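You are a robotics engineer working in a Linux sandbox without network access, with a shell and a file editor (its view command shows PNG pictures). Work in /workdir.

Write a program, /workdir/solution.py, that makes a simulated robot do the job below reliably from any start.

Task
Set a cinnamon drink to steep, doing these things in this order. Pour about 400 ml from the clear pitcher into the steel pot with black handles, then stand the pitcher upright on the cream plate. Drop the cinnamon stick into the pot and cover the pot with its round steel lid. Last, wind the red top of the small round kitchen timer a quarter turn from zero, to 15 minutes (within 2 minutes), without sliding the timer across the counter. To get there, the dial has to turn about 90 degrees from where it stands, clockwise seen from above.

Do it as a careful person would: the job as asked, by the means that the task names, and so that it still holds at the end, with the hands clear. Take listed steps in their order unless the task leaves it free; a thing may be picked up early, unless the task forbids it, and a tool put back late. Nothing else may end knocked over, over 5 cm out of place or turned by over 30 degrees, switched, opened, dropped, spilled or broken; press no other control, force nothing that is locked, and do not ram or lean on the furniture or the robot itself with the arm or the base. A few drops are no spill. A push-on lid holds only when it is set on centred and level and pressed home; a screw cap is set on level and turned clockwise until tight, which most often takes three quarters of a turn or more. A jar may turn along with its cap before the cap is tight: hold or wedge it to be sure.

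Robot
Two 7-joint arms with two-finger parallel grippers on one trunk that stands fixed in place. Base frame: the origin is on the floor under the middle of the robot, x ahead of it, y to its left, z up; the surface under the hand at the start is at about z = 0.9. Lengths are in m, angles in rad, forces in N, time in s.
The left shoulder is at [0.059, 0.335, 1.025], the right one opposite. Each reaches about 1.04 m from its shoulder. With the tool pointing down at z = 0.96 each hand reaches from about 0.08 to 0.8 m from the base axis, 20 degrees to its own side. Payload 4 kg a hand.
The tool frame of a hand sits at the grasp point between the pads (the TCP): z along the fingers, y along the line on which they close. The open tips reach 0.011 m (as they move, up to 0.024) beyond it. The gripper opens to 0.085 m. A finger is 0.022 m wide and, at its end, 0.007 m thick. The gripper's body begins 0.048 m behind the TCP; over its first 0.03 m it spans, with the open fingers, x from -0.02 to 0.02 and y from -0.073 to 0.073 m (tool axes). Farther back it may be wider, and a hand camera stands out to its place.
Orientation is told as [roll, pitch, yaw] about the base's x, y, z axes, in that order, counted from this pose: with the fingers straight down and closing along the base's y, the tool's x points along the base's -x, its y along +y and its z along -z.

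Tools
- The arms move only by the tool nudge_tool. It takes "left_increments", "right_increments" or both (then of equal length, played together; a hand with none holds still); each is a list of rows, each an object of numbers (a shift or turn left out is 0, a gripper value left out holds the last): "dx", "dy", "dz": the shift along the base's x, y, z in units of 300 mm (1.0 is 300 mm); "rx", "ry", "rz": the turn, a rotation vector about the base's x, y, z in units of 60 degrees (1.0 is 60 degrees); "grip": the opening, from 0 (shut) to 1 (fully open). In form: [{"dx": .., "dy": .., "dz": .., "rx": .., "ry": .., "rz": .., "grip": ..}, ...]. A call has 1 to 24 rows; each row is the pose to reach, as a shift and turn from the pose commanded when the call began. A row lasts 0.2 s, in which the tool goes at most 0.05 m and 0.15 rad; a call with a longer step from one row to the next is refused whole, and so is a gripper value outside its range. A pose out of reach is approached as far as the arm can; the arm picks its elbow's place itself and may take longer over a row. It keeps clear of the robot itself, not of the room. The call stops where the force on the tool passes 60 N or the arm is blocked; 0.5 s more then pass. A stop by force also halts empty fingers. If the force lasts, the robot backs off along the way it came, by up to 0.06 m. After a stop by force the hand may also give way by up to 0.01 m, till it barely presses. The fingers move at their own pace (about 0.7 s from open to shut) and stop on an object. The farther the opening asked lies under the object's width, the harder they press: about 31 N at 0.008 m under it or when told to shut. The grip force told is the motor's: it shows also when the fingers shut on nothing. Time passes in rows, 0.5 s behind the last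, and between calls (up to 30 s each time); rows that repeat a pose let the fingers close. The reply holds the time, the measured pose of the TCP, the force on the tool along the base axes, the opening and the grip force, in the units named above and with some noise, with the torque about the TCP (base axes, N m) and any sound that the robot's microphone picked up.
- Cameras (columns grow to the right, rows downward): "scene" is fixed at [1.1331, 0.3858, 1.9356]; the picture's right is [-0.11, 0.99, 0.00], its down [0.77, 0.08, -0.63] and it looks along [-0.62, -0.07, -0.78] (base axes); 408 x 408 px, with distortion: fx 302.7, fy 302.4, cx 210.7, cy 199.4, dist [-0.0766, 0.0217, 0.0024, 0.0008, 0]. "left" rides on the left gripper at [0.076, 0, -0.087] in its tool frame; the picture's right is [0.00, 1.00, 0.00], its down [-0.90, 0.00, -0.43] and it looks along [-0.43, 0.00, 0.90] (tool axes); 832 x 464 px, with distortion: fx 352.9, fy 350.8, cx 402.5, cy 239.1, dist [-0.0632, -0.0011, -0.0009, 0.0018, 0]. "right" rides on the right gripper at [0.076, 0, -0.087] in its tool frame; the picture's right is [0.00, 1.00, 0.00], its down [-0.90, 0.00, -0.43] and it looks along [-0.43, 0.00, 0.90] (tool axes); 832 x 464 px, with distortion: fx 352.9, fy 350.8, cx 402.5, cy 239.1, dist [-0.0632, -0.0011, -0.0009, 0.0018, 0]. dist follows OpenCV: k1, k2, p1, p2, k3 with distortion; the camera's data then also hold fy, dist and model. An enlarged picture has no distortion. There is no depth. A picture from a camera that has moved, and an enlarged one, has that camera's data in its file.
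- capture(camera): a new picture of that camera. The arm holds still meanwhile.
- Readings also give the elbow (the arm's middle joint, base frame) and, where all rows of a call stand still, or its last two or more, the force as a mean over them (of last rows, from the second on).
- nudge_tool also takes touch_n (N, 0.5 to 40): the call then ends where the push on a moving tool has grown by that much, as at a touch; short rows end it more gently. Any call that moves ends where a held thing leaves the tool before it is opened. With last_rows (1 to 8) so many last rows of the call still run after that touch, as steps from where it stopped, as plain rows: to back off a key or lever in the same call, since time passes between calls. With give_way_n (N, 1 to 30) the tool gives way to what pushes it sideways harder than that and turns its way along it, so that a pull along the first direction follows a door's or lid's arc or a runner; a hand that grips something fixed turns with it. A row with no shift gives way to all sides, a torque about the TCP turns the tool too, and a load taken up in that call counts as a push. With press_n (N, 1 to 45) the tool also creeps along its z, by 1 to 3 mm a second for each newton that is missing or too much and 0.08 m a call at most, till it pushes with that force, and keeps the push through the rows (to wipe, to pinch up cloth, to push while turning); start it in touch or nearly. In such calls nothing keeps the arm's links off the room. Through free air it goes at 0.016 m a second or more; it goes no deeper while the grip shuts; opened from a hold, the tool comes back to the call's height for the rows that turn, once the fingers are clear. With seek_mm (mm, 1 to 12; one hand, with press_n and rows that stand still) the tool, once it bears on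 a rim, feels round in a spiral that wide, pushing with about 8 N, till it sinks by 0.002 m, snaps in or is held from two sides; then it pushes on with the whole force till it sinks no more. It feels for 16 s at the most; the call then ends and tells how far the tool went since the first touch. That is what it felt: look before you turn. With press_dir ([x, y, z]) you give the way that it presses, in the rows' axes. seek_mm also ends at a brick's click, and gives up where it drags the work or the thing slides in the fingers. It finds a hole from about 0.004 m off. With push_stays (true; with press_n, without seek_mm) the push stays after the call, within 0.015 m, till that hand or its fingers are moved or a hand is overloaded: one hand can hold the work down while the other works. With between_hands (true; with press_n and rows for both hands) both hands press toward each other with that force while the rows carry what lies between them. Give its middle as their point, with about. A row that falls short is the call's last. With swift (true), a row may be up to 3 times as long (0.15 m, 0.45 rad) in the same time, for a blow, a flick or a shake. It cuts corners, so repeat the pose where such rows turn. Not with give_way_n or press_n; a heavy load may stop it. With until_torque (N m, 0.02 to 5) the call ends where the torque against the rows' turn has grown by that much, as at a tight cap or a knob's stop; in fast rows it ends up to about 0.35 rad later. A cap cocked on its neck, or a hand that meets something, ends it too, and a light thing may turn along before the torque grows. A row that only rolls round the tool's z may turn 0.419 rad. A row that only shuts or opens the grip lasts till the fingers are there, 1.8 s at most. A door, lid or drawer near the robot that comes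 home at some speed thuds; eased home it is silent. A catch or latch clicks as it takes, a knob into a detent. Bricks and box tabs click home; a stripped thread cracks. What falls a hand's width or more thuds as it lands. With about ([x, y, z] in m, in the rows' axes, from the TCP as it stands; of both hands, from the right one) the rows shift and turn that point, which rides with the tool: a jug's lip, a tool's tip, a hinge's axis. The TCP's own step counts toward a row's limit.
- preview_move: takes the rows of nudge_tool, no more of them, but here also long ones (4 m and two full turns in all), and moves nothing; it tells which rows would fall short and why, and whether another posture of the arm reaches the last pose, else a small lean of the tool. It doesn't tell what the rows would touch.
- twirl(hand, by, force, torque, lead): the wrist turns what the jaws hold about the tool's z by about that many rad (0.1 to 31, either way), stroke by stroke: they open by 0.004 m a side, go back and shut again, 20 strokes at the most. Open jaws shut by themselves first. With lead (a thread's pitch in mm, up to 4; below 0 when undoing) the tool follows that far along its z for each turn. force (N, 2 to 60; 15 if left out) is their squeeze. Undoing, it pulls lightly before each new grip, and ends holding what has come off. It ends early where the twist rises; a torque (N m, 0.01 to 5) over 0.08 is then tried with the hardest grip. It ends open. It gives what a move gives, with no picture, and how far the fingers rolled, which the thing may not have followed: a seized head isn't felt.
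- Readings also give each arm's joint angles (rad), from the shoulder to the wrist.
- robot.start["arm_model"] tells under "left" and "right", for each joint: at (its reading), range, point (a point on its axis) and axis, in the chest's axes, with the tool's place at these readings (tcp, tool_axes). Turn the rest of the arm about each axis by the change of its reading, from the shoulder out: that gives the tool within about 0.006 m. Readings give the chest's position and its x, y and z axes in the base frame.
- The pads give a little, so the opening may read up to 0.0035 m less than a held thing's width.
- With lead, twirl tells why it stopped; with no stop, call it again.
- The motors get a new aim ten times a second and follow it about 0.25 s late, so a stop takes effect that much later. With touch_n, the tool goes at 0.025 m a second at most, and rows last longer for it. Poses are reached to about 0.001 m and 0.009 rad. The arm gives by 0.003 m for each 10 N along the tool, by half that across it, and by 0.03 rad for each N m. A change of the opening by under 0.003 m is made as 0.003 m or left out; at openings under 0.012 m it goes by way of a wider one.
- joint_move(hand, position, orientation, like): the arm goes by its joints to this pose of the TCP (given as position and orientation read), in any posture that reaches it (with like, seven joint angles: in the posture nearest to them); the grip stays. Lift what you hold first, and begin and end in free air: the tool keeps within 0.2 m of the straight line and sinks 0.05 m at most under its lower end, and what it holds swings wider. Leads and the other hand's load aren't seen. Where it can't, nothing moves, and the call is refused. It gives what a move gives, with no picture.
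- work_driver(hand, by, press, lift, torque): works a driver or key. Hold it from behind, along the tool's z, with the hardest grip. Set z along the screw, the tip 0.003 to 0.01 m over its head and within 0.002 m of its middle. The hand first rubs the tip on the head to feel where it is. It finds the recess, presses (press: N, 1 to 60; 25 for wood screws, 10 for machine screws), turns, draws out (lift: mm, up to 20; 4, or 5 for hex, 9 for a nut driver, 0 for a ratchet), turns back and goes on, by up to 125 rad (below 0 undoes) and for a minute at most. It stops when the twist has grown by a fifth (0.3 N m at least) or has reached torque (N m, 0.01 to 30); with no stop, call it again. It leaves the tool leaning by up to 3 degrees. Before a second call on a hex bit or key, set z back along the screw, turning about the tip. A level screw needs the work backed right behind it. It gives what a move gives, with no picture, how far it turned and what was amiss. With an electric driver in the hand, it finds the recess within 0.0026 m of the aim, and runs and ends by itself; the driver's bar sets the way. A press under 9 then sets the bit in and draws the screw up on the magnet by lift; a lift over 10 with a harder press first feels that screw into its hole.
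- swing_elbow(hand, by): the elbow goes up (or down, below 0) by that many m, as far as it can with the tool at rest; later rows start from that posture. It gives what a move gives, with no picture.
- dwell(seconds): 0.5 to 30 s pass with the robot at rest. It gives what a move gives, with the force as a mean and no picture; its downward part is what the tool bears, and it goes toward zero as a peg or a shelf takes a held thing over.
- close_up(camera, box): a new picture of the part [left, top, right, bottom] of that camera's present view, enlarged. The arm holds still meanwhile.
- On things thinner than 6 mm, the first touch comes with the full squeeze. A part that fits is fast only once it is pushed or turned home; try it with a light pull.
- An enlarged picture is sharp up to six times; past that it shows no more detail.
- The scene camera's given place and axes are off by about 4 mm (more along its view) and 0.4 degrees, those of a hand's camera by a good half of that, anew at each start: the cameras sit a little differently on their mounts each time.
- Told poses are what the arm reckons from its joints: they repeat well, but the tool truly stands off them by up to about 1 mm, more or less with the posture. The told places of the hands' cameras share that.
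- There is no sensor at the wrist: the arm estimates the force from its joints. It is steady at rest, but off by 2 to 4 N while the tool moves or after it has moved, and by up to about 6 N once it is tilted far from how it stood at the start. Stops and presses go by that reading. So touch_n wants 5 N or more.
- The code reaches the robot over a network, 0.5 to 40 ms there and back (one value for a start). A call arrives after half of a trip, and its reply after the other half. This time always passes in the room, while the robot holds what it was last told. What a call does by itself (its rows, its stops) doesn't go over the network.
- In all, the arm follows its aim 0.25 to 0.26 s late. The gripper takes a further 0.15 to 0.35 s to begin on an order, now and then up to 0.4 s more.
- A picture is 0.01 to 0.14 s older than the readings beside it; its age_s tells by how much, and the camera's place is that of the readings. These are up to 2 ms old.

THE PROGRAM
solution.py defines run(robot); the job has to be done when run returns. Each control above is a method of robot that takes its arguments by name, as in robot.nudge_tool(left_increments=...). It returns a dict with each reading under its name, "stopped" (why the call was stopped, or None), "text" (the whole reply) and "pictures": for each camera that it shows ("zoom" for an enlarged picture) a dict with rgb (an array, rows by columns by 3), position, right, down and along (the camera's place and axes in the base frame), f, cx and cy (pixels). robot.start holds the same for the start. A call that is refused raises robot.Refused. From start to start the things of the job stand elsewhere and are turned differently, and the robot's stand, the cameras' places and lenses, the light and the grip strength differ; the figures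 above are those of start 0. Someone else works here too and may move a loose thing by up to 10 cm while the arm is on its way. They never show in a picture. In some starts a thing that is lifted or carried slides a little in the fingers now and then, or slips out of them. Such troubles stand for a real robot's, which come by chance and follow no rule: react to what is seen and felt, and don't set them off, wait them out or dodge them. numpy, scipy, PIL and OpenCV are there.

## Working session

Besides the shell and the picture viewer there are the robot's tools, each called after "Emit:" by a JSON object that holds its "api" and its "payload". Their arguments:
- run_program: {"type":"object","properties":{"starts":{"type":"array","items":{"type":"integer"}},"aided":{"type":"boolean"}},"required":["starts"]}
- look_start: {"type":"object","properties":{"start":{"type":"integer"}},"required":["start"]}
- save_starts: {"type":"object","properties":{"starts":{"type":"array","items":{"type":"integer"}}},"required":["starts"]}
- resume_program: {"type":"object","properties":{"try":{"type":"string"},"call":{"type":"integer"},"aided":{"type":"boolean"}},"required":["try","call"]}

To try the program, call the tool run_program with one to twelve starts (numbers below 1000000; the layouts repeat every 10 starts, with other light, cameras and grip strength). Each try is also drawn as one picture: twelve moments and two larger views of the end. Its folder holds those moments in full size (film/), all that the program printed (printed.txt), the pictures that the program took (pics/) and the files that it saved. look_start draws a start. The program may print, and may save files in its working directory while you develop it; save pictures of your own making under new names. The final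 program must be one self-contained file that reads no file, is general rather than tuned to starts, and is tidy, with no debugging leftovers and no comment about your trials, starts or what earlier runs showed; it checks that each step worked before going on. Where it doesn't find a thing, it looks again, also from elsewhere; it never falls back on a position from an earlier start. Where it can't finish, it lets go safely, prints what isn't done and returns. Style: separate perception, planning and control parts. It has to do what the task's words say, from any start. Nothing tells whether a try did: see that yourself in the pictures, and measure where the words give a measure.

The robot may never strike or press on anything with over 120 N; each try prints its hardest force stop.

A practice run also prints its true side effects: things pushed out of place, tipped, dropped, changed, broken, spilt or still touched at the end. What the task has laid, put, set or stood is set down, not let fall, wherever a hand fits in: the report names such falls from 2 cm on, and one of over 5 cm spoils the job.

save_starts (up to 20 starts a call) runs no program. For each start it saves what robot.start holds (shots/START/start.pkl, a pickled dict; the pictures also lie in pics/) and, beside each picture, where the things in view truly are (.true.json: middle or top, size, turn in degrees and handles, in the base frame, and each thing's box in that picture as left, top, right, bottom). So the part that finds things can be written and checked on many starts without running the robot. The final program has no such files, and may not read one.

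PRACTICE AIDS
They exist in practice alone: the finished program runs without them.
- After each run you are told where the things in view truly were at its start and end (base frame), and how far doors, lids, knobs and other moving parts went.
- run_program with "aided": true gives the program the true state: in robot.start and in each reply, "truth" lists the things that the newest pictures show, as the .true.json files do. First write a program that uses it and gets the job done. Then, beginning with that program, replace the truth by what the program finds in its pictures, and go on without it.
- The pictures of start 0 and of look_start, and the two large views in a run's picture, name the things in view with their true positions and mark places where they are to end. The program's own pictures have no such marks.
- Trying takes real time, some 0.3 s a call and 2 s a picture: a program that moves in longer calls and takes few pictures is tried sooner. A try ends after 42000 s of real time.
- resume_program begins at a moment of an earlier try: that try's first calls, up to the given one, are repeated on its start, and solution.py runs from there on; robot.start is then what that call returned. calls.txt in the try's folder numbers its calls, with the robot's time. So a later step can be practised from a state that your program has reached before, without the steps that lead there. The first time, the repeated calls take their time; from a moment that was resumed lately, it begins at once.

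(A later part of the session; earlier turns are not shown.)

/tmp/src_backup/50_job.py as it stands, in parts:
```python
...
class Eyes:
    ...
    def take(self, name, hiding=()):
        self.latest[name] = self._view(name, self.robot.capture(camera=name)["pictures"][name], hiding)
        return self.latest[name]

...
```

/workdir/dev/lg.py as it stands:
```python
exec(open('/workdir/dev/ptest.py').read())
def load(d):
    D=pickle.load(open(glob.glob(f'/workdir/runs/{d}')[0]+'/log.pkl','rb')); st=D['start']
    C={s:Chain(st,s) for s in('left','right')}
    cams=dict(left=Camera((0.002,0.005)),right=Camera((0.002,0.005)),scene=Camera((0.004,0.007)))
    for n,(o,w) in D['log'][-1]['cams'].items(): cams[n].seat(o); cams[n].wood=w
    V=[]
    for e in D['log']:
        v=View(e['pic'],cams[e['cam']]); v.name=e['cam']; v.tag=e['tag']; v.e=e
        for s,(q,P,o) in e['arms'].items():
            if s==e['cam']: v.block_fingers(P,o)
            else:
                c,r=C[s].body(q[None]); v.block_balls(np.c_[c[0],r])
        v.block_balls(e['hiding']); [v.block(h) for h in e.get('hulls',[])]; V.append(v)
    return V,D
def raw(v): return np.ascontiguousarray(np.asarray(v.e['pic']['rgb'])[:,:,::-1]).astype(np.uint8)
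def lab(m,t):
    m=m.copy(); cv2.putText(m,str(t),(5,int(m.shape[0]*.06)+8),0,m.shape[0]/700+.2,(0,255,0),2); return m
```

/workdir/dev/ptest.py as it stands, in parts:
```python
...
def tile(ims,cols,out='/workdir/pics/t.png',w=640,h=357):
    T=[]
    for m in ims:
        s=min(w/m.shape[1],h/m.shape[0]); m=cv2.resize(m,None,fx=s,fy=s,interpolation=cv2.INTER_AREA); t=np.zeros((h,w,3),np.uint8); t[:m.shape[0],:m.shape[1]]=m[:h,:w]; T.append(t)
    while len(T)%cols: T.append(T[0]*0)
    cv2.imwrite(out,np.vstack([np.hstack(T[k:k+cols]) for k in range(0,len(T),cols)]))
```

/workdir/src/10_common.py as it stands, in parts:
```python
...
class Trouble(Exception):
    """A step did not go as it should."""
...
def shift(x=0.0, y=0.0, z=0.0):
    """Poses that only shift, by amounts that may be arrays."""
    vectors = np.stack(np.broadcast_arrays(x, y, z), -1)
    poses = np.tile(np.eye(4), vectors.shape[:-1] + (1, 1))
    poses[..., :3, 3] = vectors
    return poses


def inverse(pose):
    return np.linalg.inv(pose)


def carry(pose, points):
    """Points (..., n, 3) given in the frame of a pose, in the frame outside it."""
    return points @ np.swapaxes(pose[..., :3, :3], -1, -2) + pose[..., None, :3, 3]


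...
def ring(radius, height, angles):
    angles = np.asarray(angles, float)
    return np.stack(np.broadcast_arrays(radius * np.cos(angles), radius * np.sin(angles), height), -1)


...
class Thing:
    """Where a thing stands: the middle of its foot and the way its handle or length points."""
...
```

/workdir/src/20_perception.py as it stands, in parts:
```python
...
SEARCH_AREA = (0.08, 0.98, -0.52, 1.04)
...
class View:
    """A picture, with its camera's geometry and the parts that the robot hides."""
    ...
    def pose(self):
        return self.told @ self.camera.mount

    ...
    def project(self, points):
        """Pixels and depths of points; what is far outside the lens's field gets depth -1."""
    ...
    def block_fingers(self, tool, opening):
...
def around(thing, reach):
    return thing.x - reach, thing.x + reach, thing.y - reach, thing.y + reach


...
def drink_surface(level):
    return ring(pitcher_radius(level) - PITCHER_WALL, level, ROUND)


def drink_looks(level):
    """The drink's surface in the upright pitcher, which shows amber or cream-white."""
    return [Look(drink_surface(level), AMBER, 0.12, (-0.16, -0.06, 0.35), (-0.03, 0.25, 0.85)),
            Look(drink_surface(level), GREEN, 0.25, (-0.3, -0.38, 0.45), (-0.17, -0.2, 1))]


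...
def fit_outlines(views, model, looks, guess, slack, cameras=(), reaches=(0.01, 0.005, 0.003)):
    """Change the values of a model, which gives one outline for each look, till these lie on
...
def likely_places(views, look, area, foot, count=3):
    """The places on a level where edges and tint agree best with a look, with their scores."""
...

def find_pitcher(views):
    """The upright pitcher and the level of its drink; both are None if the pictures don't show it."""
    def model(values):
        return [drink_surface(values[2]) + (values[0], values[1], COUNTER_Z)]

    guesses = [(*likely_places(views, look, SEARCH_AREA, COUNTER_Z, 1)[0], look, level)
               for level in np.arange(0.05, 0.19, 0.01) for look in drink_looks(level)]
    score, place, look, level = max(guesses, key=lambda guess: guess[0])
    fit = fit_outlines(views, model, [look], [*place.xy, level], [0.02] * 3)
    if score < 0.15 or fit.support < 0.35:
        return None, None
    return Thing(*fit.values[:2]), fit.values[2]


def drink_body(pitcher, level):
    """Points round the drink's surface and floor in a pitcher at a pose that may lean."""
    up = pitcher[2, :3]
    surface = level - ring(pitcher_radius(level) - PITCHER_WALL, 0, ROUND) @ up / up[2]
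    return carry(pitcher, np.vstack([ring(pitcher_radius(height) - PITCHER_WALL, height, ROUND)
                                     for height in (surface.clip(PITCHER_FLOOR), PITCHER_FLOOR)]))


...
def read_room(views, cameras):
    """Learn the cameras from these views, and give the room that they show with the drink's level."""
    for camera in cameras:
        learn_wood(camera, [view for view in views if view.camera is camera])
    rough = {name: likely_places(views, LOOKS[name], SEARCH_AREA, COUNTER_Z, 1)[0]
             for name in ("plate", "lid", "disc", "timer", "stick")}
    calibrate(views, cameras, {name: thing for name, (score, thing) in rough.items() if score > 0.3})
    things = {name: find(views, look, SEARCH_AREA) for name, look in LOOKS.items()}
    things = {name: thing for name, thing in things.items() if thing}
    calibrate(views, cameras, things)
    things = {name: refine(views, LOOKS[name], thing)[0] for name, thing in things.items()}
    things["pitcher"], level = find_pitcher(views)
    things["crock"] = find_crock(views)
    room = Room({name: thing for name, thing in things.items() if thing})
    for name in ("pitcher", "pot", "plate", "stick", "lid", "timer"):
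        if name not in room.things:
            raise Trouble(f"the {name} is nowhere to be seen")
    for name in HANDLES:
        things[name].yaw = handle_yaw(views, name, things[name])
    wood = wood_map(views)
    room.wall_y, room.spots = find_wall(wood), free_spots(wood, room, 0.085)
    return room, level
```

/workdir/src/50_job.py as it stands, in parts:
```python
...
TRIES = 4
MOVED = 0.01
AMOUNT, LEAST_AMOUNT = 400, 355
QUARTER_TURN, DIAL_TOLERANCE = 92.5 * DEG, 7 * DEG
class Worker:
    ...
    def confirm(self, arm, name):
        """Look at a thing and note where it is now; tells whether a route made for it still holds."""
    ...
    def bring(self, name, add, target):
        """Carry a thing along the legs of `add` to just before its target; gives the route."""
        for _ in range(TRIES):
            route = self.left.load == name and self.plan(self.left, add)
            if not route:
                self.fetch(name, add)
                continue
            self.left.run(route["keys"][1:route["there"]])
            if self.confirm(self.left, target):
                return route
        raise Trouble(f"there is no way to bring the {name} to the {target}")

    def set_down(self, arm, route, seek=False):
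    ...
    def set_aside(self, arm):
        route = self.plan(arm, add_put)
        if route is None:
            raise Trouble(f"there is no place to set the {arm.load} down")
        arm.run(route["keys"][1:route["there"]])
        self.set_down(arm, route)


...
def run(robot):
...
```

```bash
cd /workdir; cat src/30_planning.py; cat dev/ptest.py | head -40; ls runs | tail -30
```

```text
# ======================================================================================
# Planning
# ======================================================================================

JOINT_MARGIN = 0.06
CLEARANCE, COMFORT = 0.008, 0.05

# For each load, the arches over which it may go: the least height and the most radius of the
# tool, and the part of the way over which it rises to them.
ARCHES = {None: [(0, 1, 0.15), (1.08, 0.6, 0.15), (1.17, 0.5, 0.15), (1.25, 0.42, 0.15), (1.22, 0.52, 0)],
          "pitcher": [(0, 1, 0.15), (1.16, 0.56, 0.15), (1.22, 0.45, 0.15), (1.24, 0.5, 0)],
          "stick": [(0, 1, 0.15), (1.0, 0.4, 0.15), (1.07, 0.55, 0.15), (1.07, 0.38, 0.15), (1.18, 0.5, 0.15),
                    (1.07, 0.36, 0), (1.18, 0.5, 0)],
          "lid": [(0, 1, 0.15), (1.04, 0.4, 0.15), (1.09, 0.62, 0.15), (1.09, 0.4, 0.15), (1.19, 0.58, 0.15),
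                  (1.09, 0.33, 0.05), (1.19, 0.6, 0), (1.24, 0.48, 0)]}

MAST = (0.0, 0.0, 0.0, 0.06, 0.0, 1.7)
MAST_HEAD = (0.02, 0.0, 0.0, 0.13, 1.48, 1.7)

# Balls (x, y, z, radius) that cover the hand, in the tool frame.
HAND_BALLS = np.array([
    [0, 0, 0.008, 0.016], [0, 0.03, -0.02, 0.02], [0, -0.03, -0.02, 0.02],
    [0, 0.048, -0.065, 0.027], [0, -0.048, -0.065, 0.027], [0, 0, -0.075, 0.03],
    [0, 0, -0.125, 0.048], [0, 0, -0.185, 0.05], [0, 0, -0.245, 0.05],
    [0.078, 0, -0.105, 0.035], [0.06, 0, -0.165, 0.04]])


def balls(centres, radius):
    centres = np.reshape(centres, (-1, 3))
    return np.column_stack([centres, np.full(len(centres), radius)])


# Balls that cover each thing that is carried, in its own frame.
LOAD_BALLS = {
    "pitcher": np.vstack([
        *(balls([0, 0, height], pitcher_radius(height)) for height in (0.052, 0.083, 0.114, 0.145)),
        balls(ring(0.036, 0.015, all_round(8)), 0.017), balls(ring(0.040, 0.184, all_round(8)), 0.017),
        balls([[PITCHER_HANDLE_REACH, 0, height] for height in (0.06, 0.093, 0.127, 0.16)], 0.014)]),
    "lid": np.vstack([balls(ring(0.094, 0.012, all_round(16)), 0.014), balls([0, 0, 0.02], 0.02)]),
    "stick": balls([[along, 0, 0.005] for along in (-0.033, 0, 0.033)], 0.009)}


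def solids(name, thing):
    """Upright tubes (x, y, inner radius, outer radius, bottom, top) that cover a thing."""
    def tube(along, inner, outer, bottom, top, across=0.0):
        x, y, _ = carry(thing.pose, np.array([[along, across, 0]]))[0]
        return x, y, inner, outer, thing.z + bottom, thing.z + top

    return {
        "pitcher": [tube(0, 0, PITCHER_RIM_RADIUS, 0, PITCHER_HEIGHT), tube(0.07, 0, 0.024, 0.04, 0.176)],
        "pot": [tube(0, POT_RADIUS - 0.004, POT_RADIUS, 0, POT_HEIGHT)] + [
            tube(along, 0, 0.024, 0.075, 0.1, across) for along in (-0.123, 0.123) for across in (-0.018, 0.018)],
        "plate": [tube(0, 0, PLATE_RADIUS, 0, PLATE_HEIGHT)],
        "lid": [tube(0, 0, LID_RADIUS, 0, 0.02), tube(0, 0, KNOB_RADIUS, 0, 0.04)],
        "stick": [tube(along, 0, 0.015, 0, STICK_HEIGHT) for along in (-0.027, 0, 0.027)],
        "timer": [tube(0, 0, TIMER_RADIUS, 0, TIMER_HEIGHT)],
        "disc": [tube(0, 0, 0.062, 0, 0.026)],
        "crock": [tube(0, 0, 0.052, 0, 0.17), tube(0, 0, 0.09, 0.17, 0.22), tube(0, 0, 0.125, 0.22, 0.3)],
    }[name]


class Chain:
    """The kinematics of one arm; every method takes many postures at once."""

    def __init__(self, start, side):
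        model = start["arm_model"][side]
        chest = shift(*start["chest position"])
        chest[:3, :3] = np.transpose(start["chest axes"])
        self.home = np.array(model["at"])
        self.low, self.high = np.transpose(model["range"])
        self.points = carry(chest, np.array(model["point"]))
        axes = np.array(model["axis"]) @ chest[:3, :3].T
        self.axes = axes / np.linalg.norm(axes, axis=1, keepdims=True)
        self.cross = np.cross(np.eye(3), self.axes[:, None])
        tool = shift(*model["tcp"])
        tool[:3, :3] = Rotation.from_matrix(np.transpose(model["tool_axes"])).as_matrix()
        self.tool = chest @ tool
        self.shoulder, elbow, wrist = self.points[1::2]
        self.span = np.linalg.norm(elbow - self.shoulder) + np.linalg.norm(wrist - elbow)
        self.hand_length = np.linalg.norm(self.tool[:3, 3] - wrist)

    def forward(self, q):
        """The tool's pose, and a point and the axis of each joint."""
        frame = np.tile(np.eye(4), (len(q), 1, 1))
        points, axes = np.zeros((2, len(q), 7, 3))
        for j, angle in enumerate((q - self.home).T[:, :, None, None]):
            matrix = frame[:, :3, :3]
            points[:, j] = matrix @ self.points[j] + frame[:, :3, 3]
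            axes[:, j] = matrix @ self.axes[j]
            cross = self.cross[j]
            matrix = matrix @ (np.eye(3) + np.sin(angle) * cross + (1 - np.cos(angle)) * (cross @ cross))
            frame[:, :3, :3] = matrix
            frame[:, :3, 3] = points[:, j] - matrix @ self.points[j]
        return frame @ self.tool, points, axes

    def follow(self, q, poses, rounds=2):
        """The least change of the joints toward the poses, as the robot's own rows make it."""
        for _ in range(rounds):
            tool, points, axes = self.forward(q)
            error = np.hstack([poses[..., :3, 3] - tool[:, :3, 3], 0.3 * turn_between(tool, poses)])
            rates = np.concatenate([np.cross(axes, tool[:, None, :3, 3] - points), 0.3 * axes], 2)
            damped = np.swapaxes(rates, 1, 2) @ rates + 1e-4 * np.eye(6)
            step = (rates @ np.linalg.solve(damped, error[..., None]))[..., 0]
            q = q + step * 0.4 / np.abs(step).max(1, keepdims=True).clip(0.4)
        return q, np.linalg.norm(error, axis=1)

    def margin(self, q):
        return np.minimum(q - self.low, self.high - q)

    def easy_posture(self, pose):
        """A posture for the pose with the elbow high and every joint far from its ends."""
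        seeds = np.random.default_rng(0).uniform(self.low, self.high, (300, 7))
        q, error = self.follow(seeds, pose, 40)
        q = wrap(q)
        ease = self.margin(q).min(1).clip(max=0.4) + 2 * self.forward(q)[1][:, 3, 2]
        ease -= 0.1 * np.abs(q[:, [2, 4]]).sum(1)
        usable = (error < 1e-3) & (self.margin(q).min(1) > 0)
        return q[np.where(usable, ease, -np.inf).argmax()] if usable.any() else None

    def body(self, q):
        """Balls that cover the arm and its hand."""
        tool, points, _ = self.forward(q)
        shoulder, elbow, wrist = points[:, 1], points[:, 3], points[:, 5]
        links = [a + (b - a) * part for a, b in ((shoulder, elbow), (elbow, wrist))
                 for part in (0.25, 0.5, 0.75, 1.0)]
        centres = np.concatenate([np.stack(links, 1), carry(tool, HAND_BALLS[:, :3])], 1)
        return centres, np.r_[np.full(len(links), 0.058), HAND_BALLS[:, 3]]

    def to_polar(self, poses):
        """Poses as radius, bearing, height, twist and swing about the shoulder."""
        out = poses[..., :2, 3] - self.shoulder[:2]
        upright = poses @ DOWN
        twist = np.arctan2(upright[..., 1, 0] - upright[..., 0, 1], upright[..., 0, 0] + upright[..., 1, 1])
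        swing = rotation_vector(turn(z=-twist) @ upright)
        return np.stack([np.linalg.norm(out, axis=-1), heading(out), poses[..., 2, 3],
                         wrap(twist - heading(out)), swing[..., 0], swing[..., 1]], -1)

    def from_polar(self, polar):
        radius, bearing, height, twist, swing_x, swing_y = np.moveaxis(polar, -1, 0)
        place = shift(self.shoulder[0] + radius * np.cos(bearing),
                      self.shoulder[1] + radius * np.sin(bearing), height)
        return place @ turn(z=twist + bearing) @ turn(swing_x, swing_y) @ DOWN

    def eased(self, poses, lean):
        """The poses turned about the TCP so that the hand leans back toward its shoulder."""
        bearing = heading(poses[..., :2, 3] - self.shoulder[:2])
        leaning = turn(lean * np.sin(bearing), -lean * np.cos(bearing)) @ poses
        leaning[..., :3, 3] = poses[..., :3, 3]
        return leaning

    @staticmethod
    def extent(a, b):
        """About how far the tool goes and turns between two polar poses."""
        change = b - a
        sweep = np.maximum(a[..., 0], b[..., 0]) * change[..., 1]
        way = np.sqrt(change[..., 0] ** 2 + sweep ** 2 + change[..., 2] ** 2)
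        swing = np.linalg.norm(change[..., 4:], axis=-1)
        return way, np.hypot(change[..., 1] + change[..., 3], swing) + 0.2 * swing


class Search:
    """Many routes for one arm, grown leg by leg; those that fail are dropped on the way.

    Each route has a value under each name in `choice`: what was chosen for it by `branch`
    and whatever is stored with `note`.
    """

    def __init__(self, chain, q, pose, room, others):
        self.chain, self.room = chain, room
        self.fixed = [MAST, MAST_HEAD] + [(x, y, 0, r + 0.02, z - r, z + r) for x, y, z, r in others]
        self.load = None
        self.choice = {"q": q[None], "keys": chain.to_polar(pose)[None, None], "cost": np.zeros(1)}

    def __getitem__(self, name):
        return self.choice[name]

    def __len__(self):
        return len(self["cost"])

    def note(self, **values):
        self.choice.update(values)

    def select(self, rows):
        self.choice = {name: values[rows] for name, values in self.choice.items()}

    def branch(self, **options):
        for name, values in options.items():
            count = len(self)
            self.select(np.repeat(np.arange(count), len(values)))
            self.choice[name] = np.array(values)[np.tile(np.arange(len(values)), count)]

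    def charge(self, cost):
        self.choice["cost"] = self["cost"] + cost

    def hold(self, name, grip):
        """From here on the hand carries a thing; grip is the tool's pose in its frame."""
        self.load = name
        self.note(grip=np.broadcast_to(grip, (len(self), 4, 4)))

    def mark(self, name):
        """Remember under a name how many key poses the routes have so far."""
        self.note(**{name: np.full(len(self), self["keys"].shape[1])})

    def rule_out(self, poses, touching=()):
        """Drop the routes for which these poses are plainly too far or not free."""
        wrist = carry(poses, np.array([[0, 0, -self.chain.hand_length]]))[:, 0]
        slack = self.chain.span - np.linalg.norm(wrist - self.chain.shoulder, axis=1)
        room = self._clearance(carry(poses, HAND_BALLS[:, :3]), HAND_BALLS[:, 3], poses, touching)
        self.charge(0.5 * (1 - slack / 0.05).clip(0) + 0.3 * (1 - room / COMFORT).clip(0))
        self.select((slack > 0) & (room > CLEARANCE))

    def go(self, poses, touching=(), comfort=COMFORT):
        """One short leg to these poses; the things named in `touching` are no obstacles on it."""
        if len(self):
            self.note(goal=self.chain.to_polar(np.broadcast_to(poses, (len(self), 4, 4))))
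            self.select(np.abs(self["goal"][:, 3] - self["keys"][:, -1, 3]) < np.pi)
            self._leg(self["goal"], touching, comfort)

    def travel(self, poses):
        """Legs to these poses, over the best of some arches."""
        if not len(self):
            return
        self.note(goal=self.chain.to_polar(np.broadcast_to(poses, (len(self), 4, 4))),
                  origin=self["keys"][:, -1], parent=np.arange(len(self)))
        self.branch(arch=ARCHES[self.load])
        if self.load:
            self.charge(3 * (self["arch"][:, 0] - self["goal"][:, 2]).clip(0))
        for near, far in (("origin", "goal"), ("goal", "origin")):
            via = self[near] + self["arch"][:, 2:] * (self[far] - self[near])
            via[:, 2] = np.maximum(via[:, 2], self["arch"][:, 0])
            via[:, 0] = np.minimum(via[:, 0], self["arch"][:, 1])
            self._leg(via)
        self._leg(self["goal"])
        self.select(np.argsort(self["cost"]))
        self.select(np.unique(self["parent"], return_index=True)[1])

    def in_batches(self, add, size=48):
        """Let `add` go on with the cheapest routes, and with dearer ones only if those all fail."""
        self.select(np.argsort(self["cost"]))
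        choice, load, count, first = self.choice, self.load, len(self), 0
        while first < count:
            self.choice, self.load = choice, load
            self.select(slice(first, first + size))
            add(self)
            if len(self):
                return
            first, size = first + size, 2 * size

    def best(self):
        """The values of the cheapest route, or None."""
        if len(self):
            row = self["cost"].argmin()
            return {name: values[row] for name, values in self.choice.items()}
        return None

    def _leg(self, goal, touching=(), comfort=COMFORT):
        if not len(self):
            return
        least = CLEARANCE
        if self["keys"].shape[1] == 1:
            tool = self.chain.from_polar(self["keys"][:, 0])
            least = min(least, self._clearance(*self.chain.body(self["q"]), tool, touching).min() - 0.002)
        self.note(keys=np.concatenate([self["keys"], goal[:, None]], 1), worry=np.zeros(len(self)))
        way, angle = self.chain.extent(self["keys"][:, -2], goal)
        steps = int(max(way.max() / 0.035, angle.max() / 0.2)) + 1
        for part in np.arange(1, steps + 1) / steps:
            start, end = self["keys"][:, -2], self["keys"][:, -1]
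            poses = self.chain.from_polar(start + part * (end - start))
            q, error = self.chain.follow(self["q"], poses, 3)
            room = self._clearance(*self.chain.body(q), poses, touching)
            margin = self.chain.margin(q)
            worry = (2 * (1 - room / comfort).clip(0) ** 2 + 3 * (1 - margin.min(1) / 0.4).clip(0) ** 2
                     + 2 * (1 - margin[:, 3] / 0.6).clip(0) ** 2 + (1 - np.abs(q[:, 5]) / 0.4).clip(0))
            self.charge(0.08 * np.linalg.norm(q - self["q"], axis=1))
            self.note(q=q, worry=np.maximum(self["worry"], worry))
            self.select((error < 2e-3) & (margin.min(1) > JOINT_MARGIN) & (room > least))
            if not len(self):
                return
        self.charge(0.5 * self["worry"])

    def _clearance(self, centres, radii, poses, touching):
        tubes = self.fixed + [tube for name, thing in self.room.things.items()
                              if name != self.load and name not in touching for tube in solids(name, thing)]
        if self.load:
            load = LOAD_BALLS[self.load]
            centres = np.concatenate([centres, carry(poses @ inverse(self["grip"]), load[:, :3])], 1)
            radii = np.r_[radii, load[:, 3]]
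        gap = self.room.wall_y - centres[..., 1]
        if "counter" not in touching:
            gap = np.minimum(gap, centres[..., 2] - COUNTER_Z)
        x, y, z = np.moveaxis(centres.astype(np.float32), -1, 0)
        for tube_x, tube_y, inner, outer, bottom, top in np.array(tubes, np.float32):
            out = np.hypot(x - tube_x, y - tube_y)
            beside = np.maximum(out - outer, inner - out).clip(0)
            gap = np.minimum(gap, np.hypot(beside, np.maximum(z - top, bottom - z).clip(0)))
        return (gap - radii).min(1, initial=np.inf)


exec(open('/workdir/dev/plantest.py').read().split("if __name__")[0])
exec(open('/workdir/src/20_perception.py').read())
def load_survey(d):
    D=pickle.load(open(d+'/log.pkl','rb')); st=D['start']
    C={s:Chain(st,s) for s in('left','right')}
    cams=dict(left=Camera((0.002,0.005)),right=Camera((0.002,0.005)),scene=Camera((0.004,0.007)))
    def pose(s):
        P=shift(*st[s+'_position']); P[:3,:3]=Rotation.from_euler('xyz',st[s+'_orientation']).as_matrix()@np.diag([-1,1,-1]); return P
    log=[dict(cam=c,pic=p,L=(np.array(st['left_joint angles']),pose('left'),0.085),R=(np.array(st['right_joint angles']),pose('right'),0.085)) for c,p in st['pictures'].items() if c!='scene']+D['log']
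    views=[]
    for e in log:
        v=View(e['pic'],cams[e['cam']]); v.name=e['cam']
        for s,k in(('left','L'),('right','R')):
            q,P,o=e[k]
            if s==e['cam']: v.block_fingers(P,o)
            else:
                c,r=C[s].body(q[None]); v.block_balls(np.c_[c[0],r])
        views.append(v)
    for n,c in cams.items(): learn_wood(c,[v for v in views if v.name==n])
    return views,cams,true_room(int(d.split('start')[1])%10).things
def draw(v,outlines=(),mask=True):
    m=v.rgb[:,:,::-1].clip(0,255).astype(np.uint8).copy()
    if mask: m[v.blocked<90,0]=160
    for o in outlines:
        px,d=v.project(o)
        for p in px[d>0]: cv2.circle(m,(int(p[0]*16),int(p[1]*16)),8,(0,255,0),-1,cv2.LINE_AA,4)
    return m
def tile(ims,cols,out='/workdir/pics/t.png',w=640,h=357):
    T=[]
    for m in ims:
        s=min(w/m.shape[1],h/m.shape[0]); m=cv2.resize(m,None,fx=s,fy=s,interpolation=cv2.INTER_AREA); t=np.zeros((h,w,3),np.uint8); t[:m.shape[0],:m.shape[1]]=m[:h,:w]; T.append(t)
    while len(T)%cols: T.append(T[0]*0)
    cv2.imwrite(out,np.vstack([np.hstack(T[k:k+cols]) for k in range(0,len(T),cols)]))
018_start8
019_start1
019_start10
019_start17
019_start2
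019_start4
019_start5
019_start6
019_start8
019_start9
020_start10
020_start2
020_start8
020_start9
021_start20
021_start21
021_start22
021_start24
021_start25
021_start27
021_start28
021_start29
022_start25
022_start27
023_start20
023_start24
023_start25
025_start28
026_start28
027_start28
```

```bash
cd /workdir; for d in 025_start28 026_start28 027_start28; do echo == $d; ls runs/$d runs/$d/pics | head -40; cat runs/$d/log.txt 2>/dev/null | head -30; done; cat dev/x_t.py; ls dev; tail -30 solution.py
```

```text
== 025_start28
runs/025_start28:
calls.txt
film
film.png
pics
printed.txt
solution.py

runs/025_start28/pics:
047_right.json
047_right.png
048_scene.json
048_scene.png
049_left.json
049_left.png
== 026_start28
runs/026_start28:
calls.txt
film
film.png
pics
printed.txt
solution.py

runs/026_start28/pics:
046_scene.json
046_scene.png
== 027_start28
runs/027_start28:
calls.txt
film
film.png
pics
printed.txt
solution.py

runs/027_start28/pics:
047_scene.json
047_scene.png
050_scene.json
050_scene.png
052_scene.json
052_scene.png
054_scene.json
054_scene.png
def body(robot):
    J=Job(robot); J.survey(); A=J.right; J.rest(J.left)
    wind=partial(add_wind,angle=92*DEG); r=J.plan(A,wind); J.close_on(A,'timer',r); G=A.squeeze; A.set_opening(0.085); P0=A.aim.copy()
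    rad=P0[:2,3]-A.chain.shoulder[:2]; rad/=np.linalg.norm(rad); tan=np.array([-rad[1],rad[0]]); B=np.array([[*rad,0],[*tan,0],[0,0,1]])
    def state():
        J.eyes.take('scene'); J.eyes.take('right'); return np.array(tr('timer')[0]),tr('timer')[1],tr('dial')[1]
    ang=44*DEG
    for mode,k,F,step in (('grip',0,14,.11),('grip',.35,14,.11),('grip',.35,14,.055),('grip',.6,14,.11),('grip',.35,0.72*G,.11),('top',.35,30,.11),('grip',.2,14,.11),('grip',0,14,.11)):
        try:
            a=state(); P=P0.copy(); P[:2,3]=a[0][:2]; A.move(shift(z=0.035)@P)
            if mode=='grip': A.move(P); A.close('timer')
            else: A.set_opening(0.03); A.feel(P,force=5,step=0.002)
            M0=A.pose; an=np.r_[np.zeros(7),np.linspace(0,ang,int(ang/step)+2)[1:],ang][:24]
            A.nudge(A.aim@turn(z=an),press_n=float(F),press_dir=[*(-k*rad),-1]); M1=A.pose; Fo=B@A.reading('contact_force'); T=B@A.reading('ft_torque')
            if mode=='grip': A.set_opening(0.085)
            A.move(shift(z=0.035)@A.pose); A.set_opening(0.085); b=state()
            print('RES',mode,k,'F %.0f'%F,step,'| dial %.1f->%.1f (%.1f) base %.0f'%(a[2],b[2],b[2]-a[2],wrap((b[1]-a[1])*DEG)/DEG),'moved',np.round(B@(b[0]-a[0])*1e3,0)[:2],'tcp',np.round(B@(M1[:3,3]-M0[:3,3])*1e3,1),'F',np.round(Fo,1),'T',np.round(T,2),'G',G)
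        except Trouble as t: print(t); A.set_opening(0.085); A.move(shift(z=0.035)@A.pose)
def run(robot): devrun(robot,body)
base.py
e1.py
hook.py
kin.py
lg.py
lidfit.py
list.py
m_left_a.png
m_left_b.png
m_right_a.png
m_right_b.png
m_scene_a.png
m_scene_b.png
mont.py
o.png
o2.png
plantest.py
ptest.py
rooms.pkl
rooms.py
seq.py
t.py
tile.py
trk.py
vis.py
x_dry.py
x_dry2.py
x_full.py
x_lid.py
x_pour.py
x_pour2.py
x_stick.py
x_survey.py
x_t.py
def run(robot):
    def show(r): print(r.get('clock'),r.get('left_position'),r.get('left_orientation'),r.get('left_contact_force'),r.get('left_ft_torque'),r.get('left_opening'),r.get('left_grip_force'),r['stopped'],[(t['centre'],t['tilt']) for t in r.get('truth',[]) if t['name']=='plastic pitcher'])
    show(robot.start)
    show(robot.capture(camera='scene'))
    show(robot.dwell(seconds=1.5))
    for k in range(3):
        show(robot.nudge_tool(left_increments=[dict(dz=0.01*(i+1)) for i in range(4)])); show(robot.capture(camera='scene'))
```

```bash
cd /workdir; cat runs/027_start28/printed.txt | cut -c1-330; cat runs/025_start28/printed.txt | cut -c1-330; sed -n 28,48p runs/021_start28/calls.txt | cut -c1-250; head -20 runs/021_start28/log.txt | cut -c1-250
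```

```text
83.0 [0.271, 0.1743, 1.1128] [0.014, 0.208, 1.923] [0.6, -0.6, -11.1] [0.03, 0.7, 0.0] 0.0049 25.5 None [([0.312, 0.209, 1.037], 2)]
None None None None None None None None [([0.312, 0.209, 1.037], 2)]
85.1 [0.2714, 0.1744, 1.1128] [0.003, 0.21, 1.922] [0.8, -1.1, -10.7] [-0.02, 0.69, 0.04] 0.0049 25.0 None [([0.313, 0.209, 1.038], 2)]
86.4 [0.2724, 0.1739, 1.1222] [0.007, 0.213, 1.925] [1.0, -0.1, -5.5] [0.07, 0.39, 0.06] 0.0032 22.9 None [([0.312, 0.207, 1.003], 5)]
None None None None None None None None [([0.312, 0.207, 1.003], 5)]
87.8 [0.2715, 0.1736, 1.1338] [0.007, 0.209, 1.925] [1.3, -0.6, -11.5] [0.08, 0.59, 0.04] 0.0043 24.6 None [([0.295, 0.202, 1.008], 14)]
None None None None None None None None [([0.295, 0.202, 1.008], 14)]
89.2 [0.2712, 0.1739, 1.1489] [0.002, 0.209, 1.924] [0.9, -0.2, -10.8] [0.17, 0.51, -0.04] 0.0043 24.4 None [([0.295, 0.203, 1.023], 14)]
None None None None None None None None [([0.295, 0.203, 1.023], 14)]
clock: 84.2
left_position: [0.2726, 0.1722, 1.1223]
left_orientation: [-0.002, 0.222, 1.922]
left_contact_force: [-1.8, -1.2, -0.8]
left_ft_torque: [0.17, 0.09, 0.16]
left_opening: 0.0148
left_grip_force: 1.1
left_joint angles: [0.141, -0.251, -0.218, 1.84, -0.223, 1.403, 0.887]
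left_elbow: [-0.044, 0.3501, 1.432]
right_position: [0.4329, -0.3658, 1.2801]
right_orientation: [-0.005, 1.08, -2.328]
right_contact_force: [-3.0, 0.4, 2.0]
right_ft_torque: [-0.6, 0.02, -0.13]
right_opening: 0.0853
right_grip_force: 0.1
right_joint angles: [1.18, -0.803, 0.97, 1.689, -0.019, 1.052, 0.759]
right_elbow: [-0.0459, -0.6098, 1.3211]
left joints allow a turn about the tool's z of: [2.443, -4.887]
chest position: [0.0001, -0.0001, 1.0247]
chest axes: [[1.0, 0.0, 0.0001], [0.0, 1.0, 0.0], [-0.0001, 0.0, 1.0]]
stops so far: 1, the hardest at 60 N
stopped in row 2 (left hand): the force on the tool passed its limit at 60 N (the readings are from after the stop); the commanded pose is now the measured one
28 76.1 s capture
29 76.2 s capture
30 76.3 s close_up
31 76.3 s capture
32 76.4 s close_up
33 79.8 s nudge_tool
34 81.1 s nudge_tool
35 83.0 s nudge_tool
36 84.2 s nudge_tool
37 86.4 s nudge_tool
38 86.5 s capture
39 86.5 s capture
40 86.6 s close_up
41 86.7 s capture
42 86.7 s close_up
43 90.2 s nudge_tool
44 90.2 s capture
45 90.2 s capture
46 90.3 s close_up
47 90.4 s capture
48 90.4 s close_up
  17.3-  59.2 look_around  
   0.0-  59.2 survey  level 0.1199 wall 0.905 spots 242 pot(0.5989 0.7764 0.900 y318) plate(0.5375 0.2714 0.900 y-0) lid(0.5477 -0.2454 0.900 y-0) disc(0.7864 0.3803 0.900 y0) timer(0.3607 -0.2064 0.900 y0) stick(0.5656 0.0533 0.900 y52) pitcher(0.32
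Done: find the things
  76.1-  76.1 confirm left pitcher True (0.3216 0.1923 0.900 y90) views17 true ([0.319, 0.21, 1.0], -81.0, 0, [0.9, 1.1])
  76.1-  79.8 feel  touched False z-end 0.0001 F [ 0.2 -0.4 -1. ] op 0.0299
  59.2-  81.1 close_on left pitcher True op 0.0049 gf 24.8 lean 12 ar 110 cost 3.76
   !! nudge_tool stopped in row 2 (left hand): the force on the tool passed its limit at 60 N (the readings are from after the stop); the commanded pose is now the measured one []
Trouble: the left arm stopped: stopped in row 2 (left hand): the force on the tool passed its limit at 60 N (the readings are from after the stop); the commanded pose is now the measured one
  84.2-  86.4 recover  
  86.4-  86.4 confirm left pitcher True (0.3169 0.1906 0.900 y87) views22 true ([0.313, 0.209, 1.0], -82.0, 0, [0.9, 1.1])
  90.2-  90.2 confirm left pitcher True (0.3145 0.1905 0.900 y87) views27 true ([0.313, 0.209, 1.0], -82.0, 0, [0.9, 1.1])
  90.2-  93.8 feel  touched False z-end -0.0005 F [0.3 0.2 0.6] op 0.0296
  86.4-  95.2 close_on left pitcher True op 0.0055 gf 25.9 lean 12 ar 110 cost 3.70
 101.8- 101.8 gauge left level 0.1169 poured 24 foot [0.5353 0.2681 0.9342] up [0.0075 0.0176 0.9998] true ([0.524, 0.282, 1.035], -49.0, 1, [0.933, 1.136])
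Done: pour the drink
 104.5- 104.5 confirm left plate True (0.5375 0.2714 0.900 y-0) views36 true ([0.538, 0.271, 0.909], -179.0, 0, [0.9, 0.918])
 101.8- 104.5 bring pitcher plate cost 1.10 zmax 1.16 ease 0.0
   !! nudge_tool stopped in row 19 (left hand): the force on the tool changed by as much as was asked; the commanded pose now lies on the row's line, as far along as the tool got []
 104.5- 109.3 feel  touched True z-end 0.0146 F [ 0.7  0.8 -7.6] op 0.0052
 104.5- 111.8 set_down left 
```

```bash
cd /workdir; cat > /tmp/a.py <<'E'
exec(open('/workdir/dev/lg.py').read())
ims=[]
for d in ('021_start20','021_start22','021_start24','021_start25','021_start27','021_start28','021_start29','019_start1','019_start6'):
    try: V,D=load(d)
    except Exception as e: print(d,e); continue
    for v in V:
        if v.name=='left' and v.e['loads']['left'][0]=='pitcher':
            g=v.e['loads']['left'][1]; P=v.e['arms']['left'][1]@inverse(g)
            m=raw(v)
            for o in (drink_body(P,v.e['level']),carry(P,ring(PITCHER_RIM_RADIUS,PITCHER_HEIGHT,ROUND))):
                px,dd=v.project(o)
                for p in px[dd>0][::2]: cv2.circle(m,(int(p[0]),int(p[1])),1,(0,255,0),-1)
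            ims.append(lab(m,d+v.tag)); break
tile(ims,3)
E
python3 /tmp/a.py
```

```text
(no output)
```

View /workdir/pics/t.png

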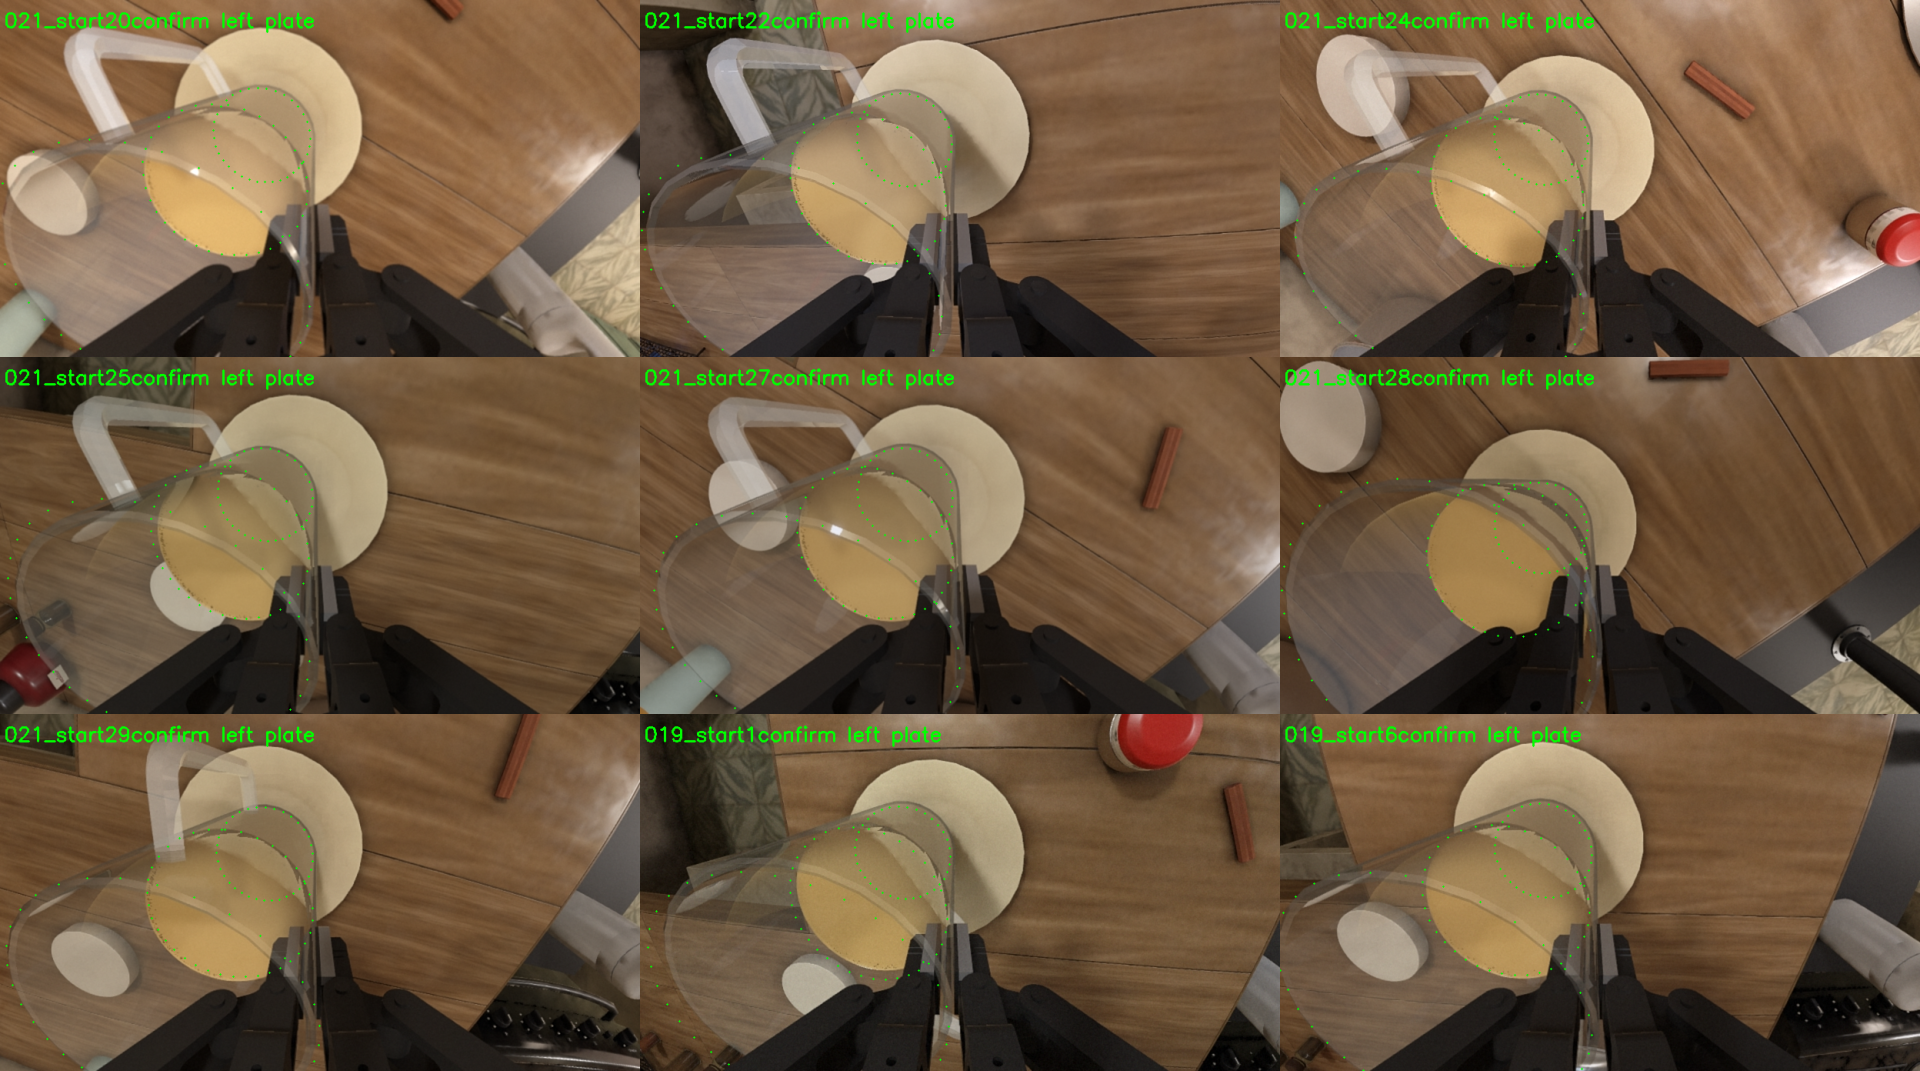

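```bash
cd /workdir; python3 - <<'E'
import re
p='src/20_perception.py'; s=open(p).read()
old=s[s.index('def find_pitcher(views):'):s.index('def drink_body(')]
new='''def find_pitcher(views, area, foot, levels):
    """The upright pitcher and the level of its drink; both are None if the pictures don't show it."""
    def model(values):
        return [drink_surface(values[2]) + (values[0], values[1], foot)]

    guesses = [(*likely_places(views, look, area, foot, 1)[0], look, level)
               for level in levels for look in drink_looks(level)]
    score, place, look, level = max(guesses, key=lambda guess: guess[0])
    fit = fit_outlines(views, model, [look], [*place.xy, level], [0.02] * 3)
    if score < 0.15 or fit.support < 0.35:
        return None, None
    return Thing(*fit.values[:2], foot), fit.values[2]


def pitcher_slide(view, pitcher, level):
    """How far the hand's own camera sees the drink from where it lies in a pitcher at that pose."""
    place = Thing(*(shift(z=-level) @ pitcher @ shift(z=level))[:3, 3])
    seen, seen_level = find_pitcher([view], around(place, 0.12), place.z, level + np.arange(-0.06, 0.011, 0.01))
    return np.r_[seen.xy - place.xy, seen_level - level] if seen else np.zeros(3)


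'''
s=s.replace(old,new)
s=s.replace('things["pitcher"], level = find_pitcher(views)','things["pitcher"], level = find_pitcher(views, SEARCH_AREA, COUNTER_Z, np.arange(0.05, 0.19, 0.01))')
open(p,'w').write(s)
p='src/50_job.py'; s=open(p).read()
s=s.replace('''            self.left.run(route["keys"][1:route["there"]])
            if self.confirm(self.left, target):
                return route
        raise Trouble(f"there is no way to bring the {name} to the {target}")
''','''            self.carry_along(self.left, route["keys"][1:route["there"]])
            if self.confirm(self.left, target):
                return route
        raise Trouble(f"there is no way to bring the {name} to the {target}")

    def carry_along(self, arm, keys):
        """Follow key poses with a load. The pitcher's thin wall can slide far without the
        fingers telling, so it is looked at on the way, and set down if it has."""
        if arm.load != "pitcher":
            arm.run(keys)
            return
        for key in keys:
            arm.run([key])
            slide = pitcher_slide(self.eyes.take(arm.side, hide_load=False), arm.load_pose, self.level)
            if np.linalg.norm(slide) > MOST_SLIDE:
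                arm.grip = inverse(shift(*slide) @ arm.load_pose) @ arm.pose
                self.set_aside(arm)
                self.lost.add("pitcher")
                raise Trouble("the pitcher has slid in the hand")
''')
s=s.replace('MOVED = 0.01\n','MOVED, MOST_SLIDE = 0.01, 0.024\n')
open(p,'w').write(s)
E
cat > /tmp/a.py <<'E'
exec(open('/workdir/dev/lg.py').read())
import time
for d in sorted(glob.glob('/workdir/runs/01[69]_*')+glob.glob('/workdir/runs/02[01]_*')):
    d=d.split('/')[-1]
    try: V,D=load(d)
    except Exception as e: print(d,e); continue
    for v in V:
        if v.name=='left' and 'loads' in v.e and v.e['loads']['left'][0]=='pitcher':
            q,T,o=v.e['arms']['left']; P=T@inverse(v.e['loads']['left'][1])
            w=View(v.e['pic'],v.camera); w.block_fingers(T,o); t0=time.time()
            print(d,v.tag,np.round(pitcher_slide(w,P,v.e['level'])*1e3,1),round(time.time()-t0,2))
E
python3 /tmp/a.py
```

```text
019_start1 confirm left plate [  4.5   0.6 -11.2] 0.08
019_start17 confirm left plate [  5.8  18.4 -14.7] 0.08
019_start2 confirm left plate [-0.6  0.6  0.6] 0.08
019_start4 confirm left plate [ 2.   1.2 -5.3] 0.08
019_start5 confirm left plate [-2.3  1.1  2.6] 0.08
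019_start6 confirm left plate [-1.5  1.2 -0.9] 0.07
019_start8 confirm left plate [0. 0. 0.] 0.07
019_start9 confirm left plate [-3.   1.5  0.1] 0.08
021_start20 confirm left plate [ 0.8  4.3 -4.5] 0.09
021_start22 confirm left plate [ 0.6  0.5 -0.6] 0.08
021_start24 confirm left plate [-0.5 -2.5  2.4] 0.08
021_start25 confirm left plate [-1.1  2.  -3.6] 0.08
021_start27 confirm left plate [-0.7 -0.1 -0.2] 0.08
021_start28 confirm left plate [0. 0. 0.] 0.09
021_start29 confirm left plate [ 6.2 14.2 -9.5] 0.08
```

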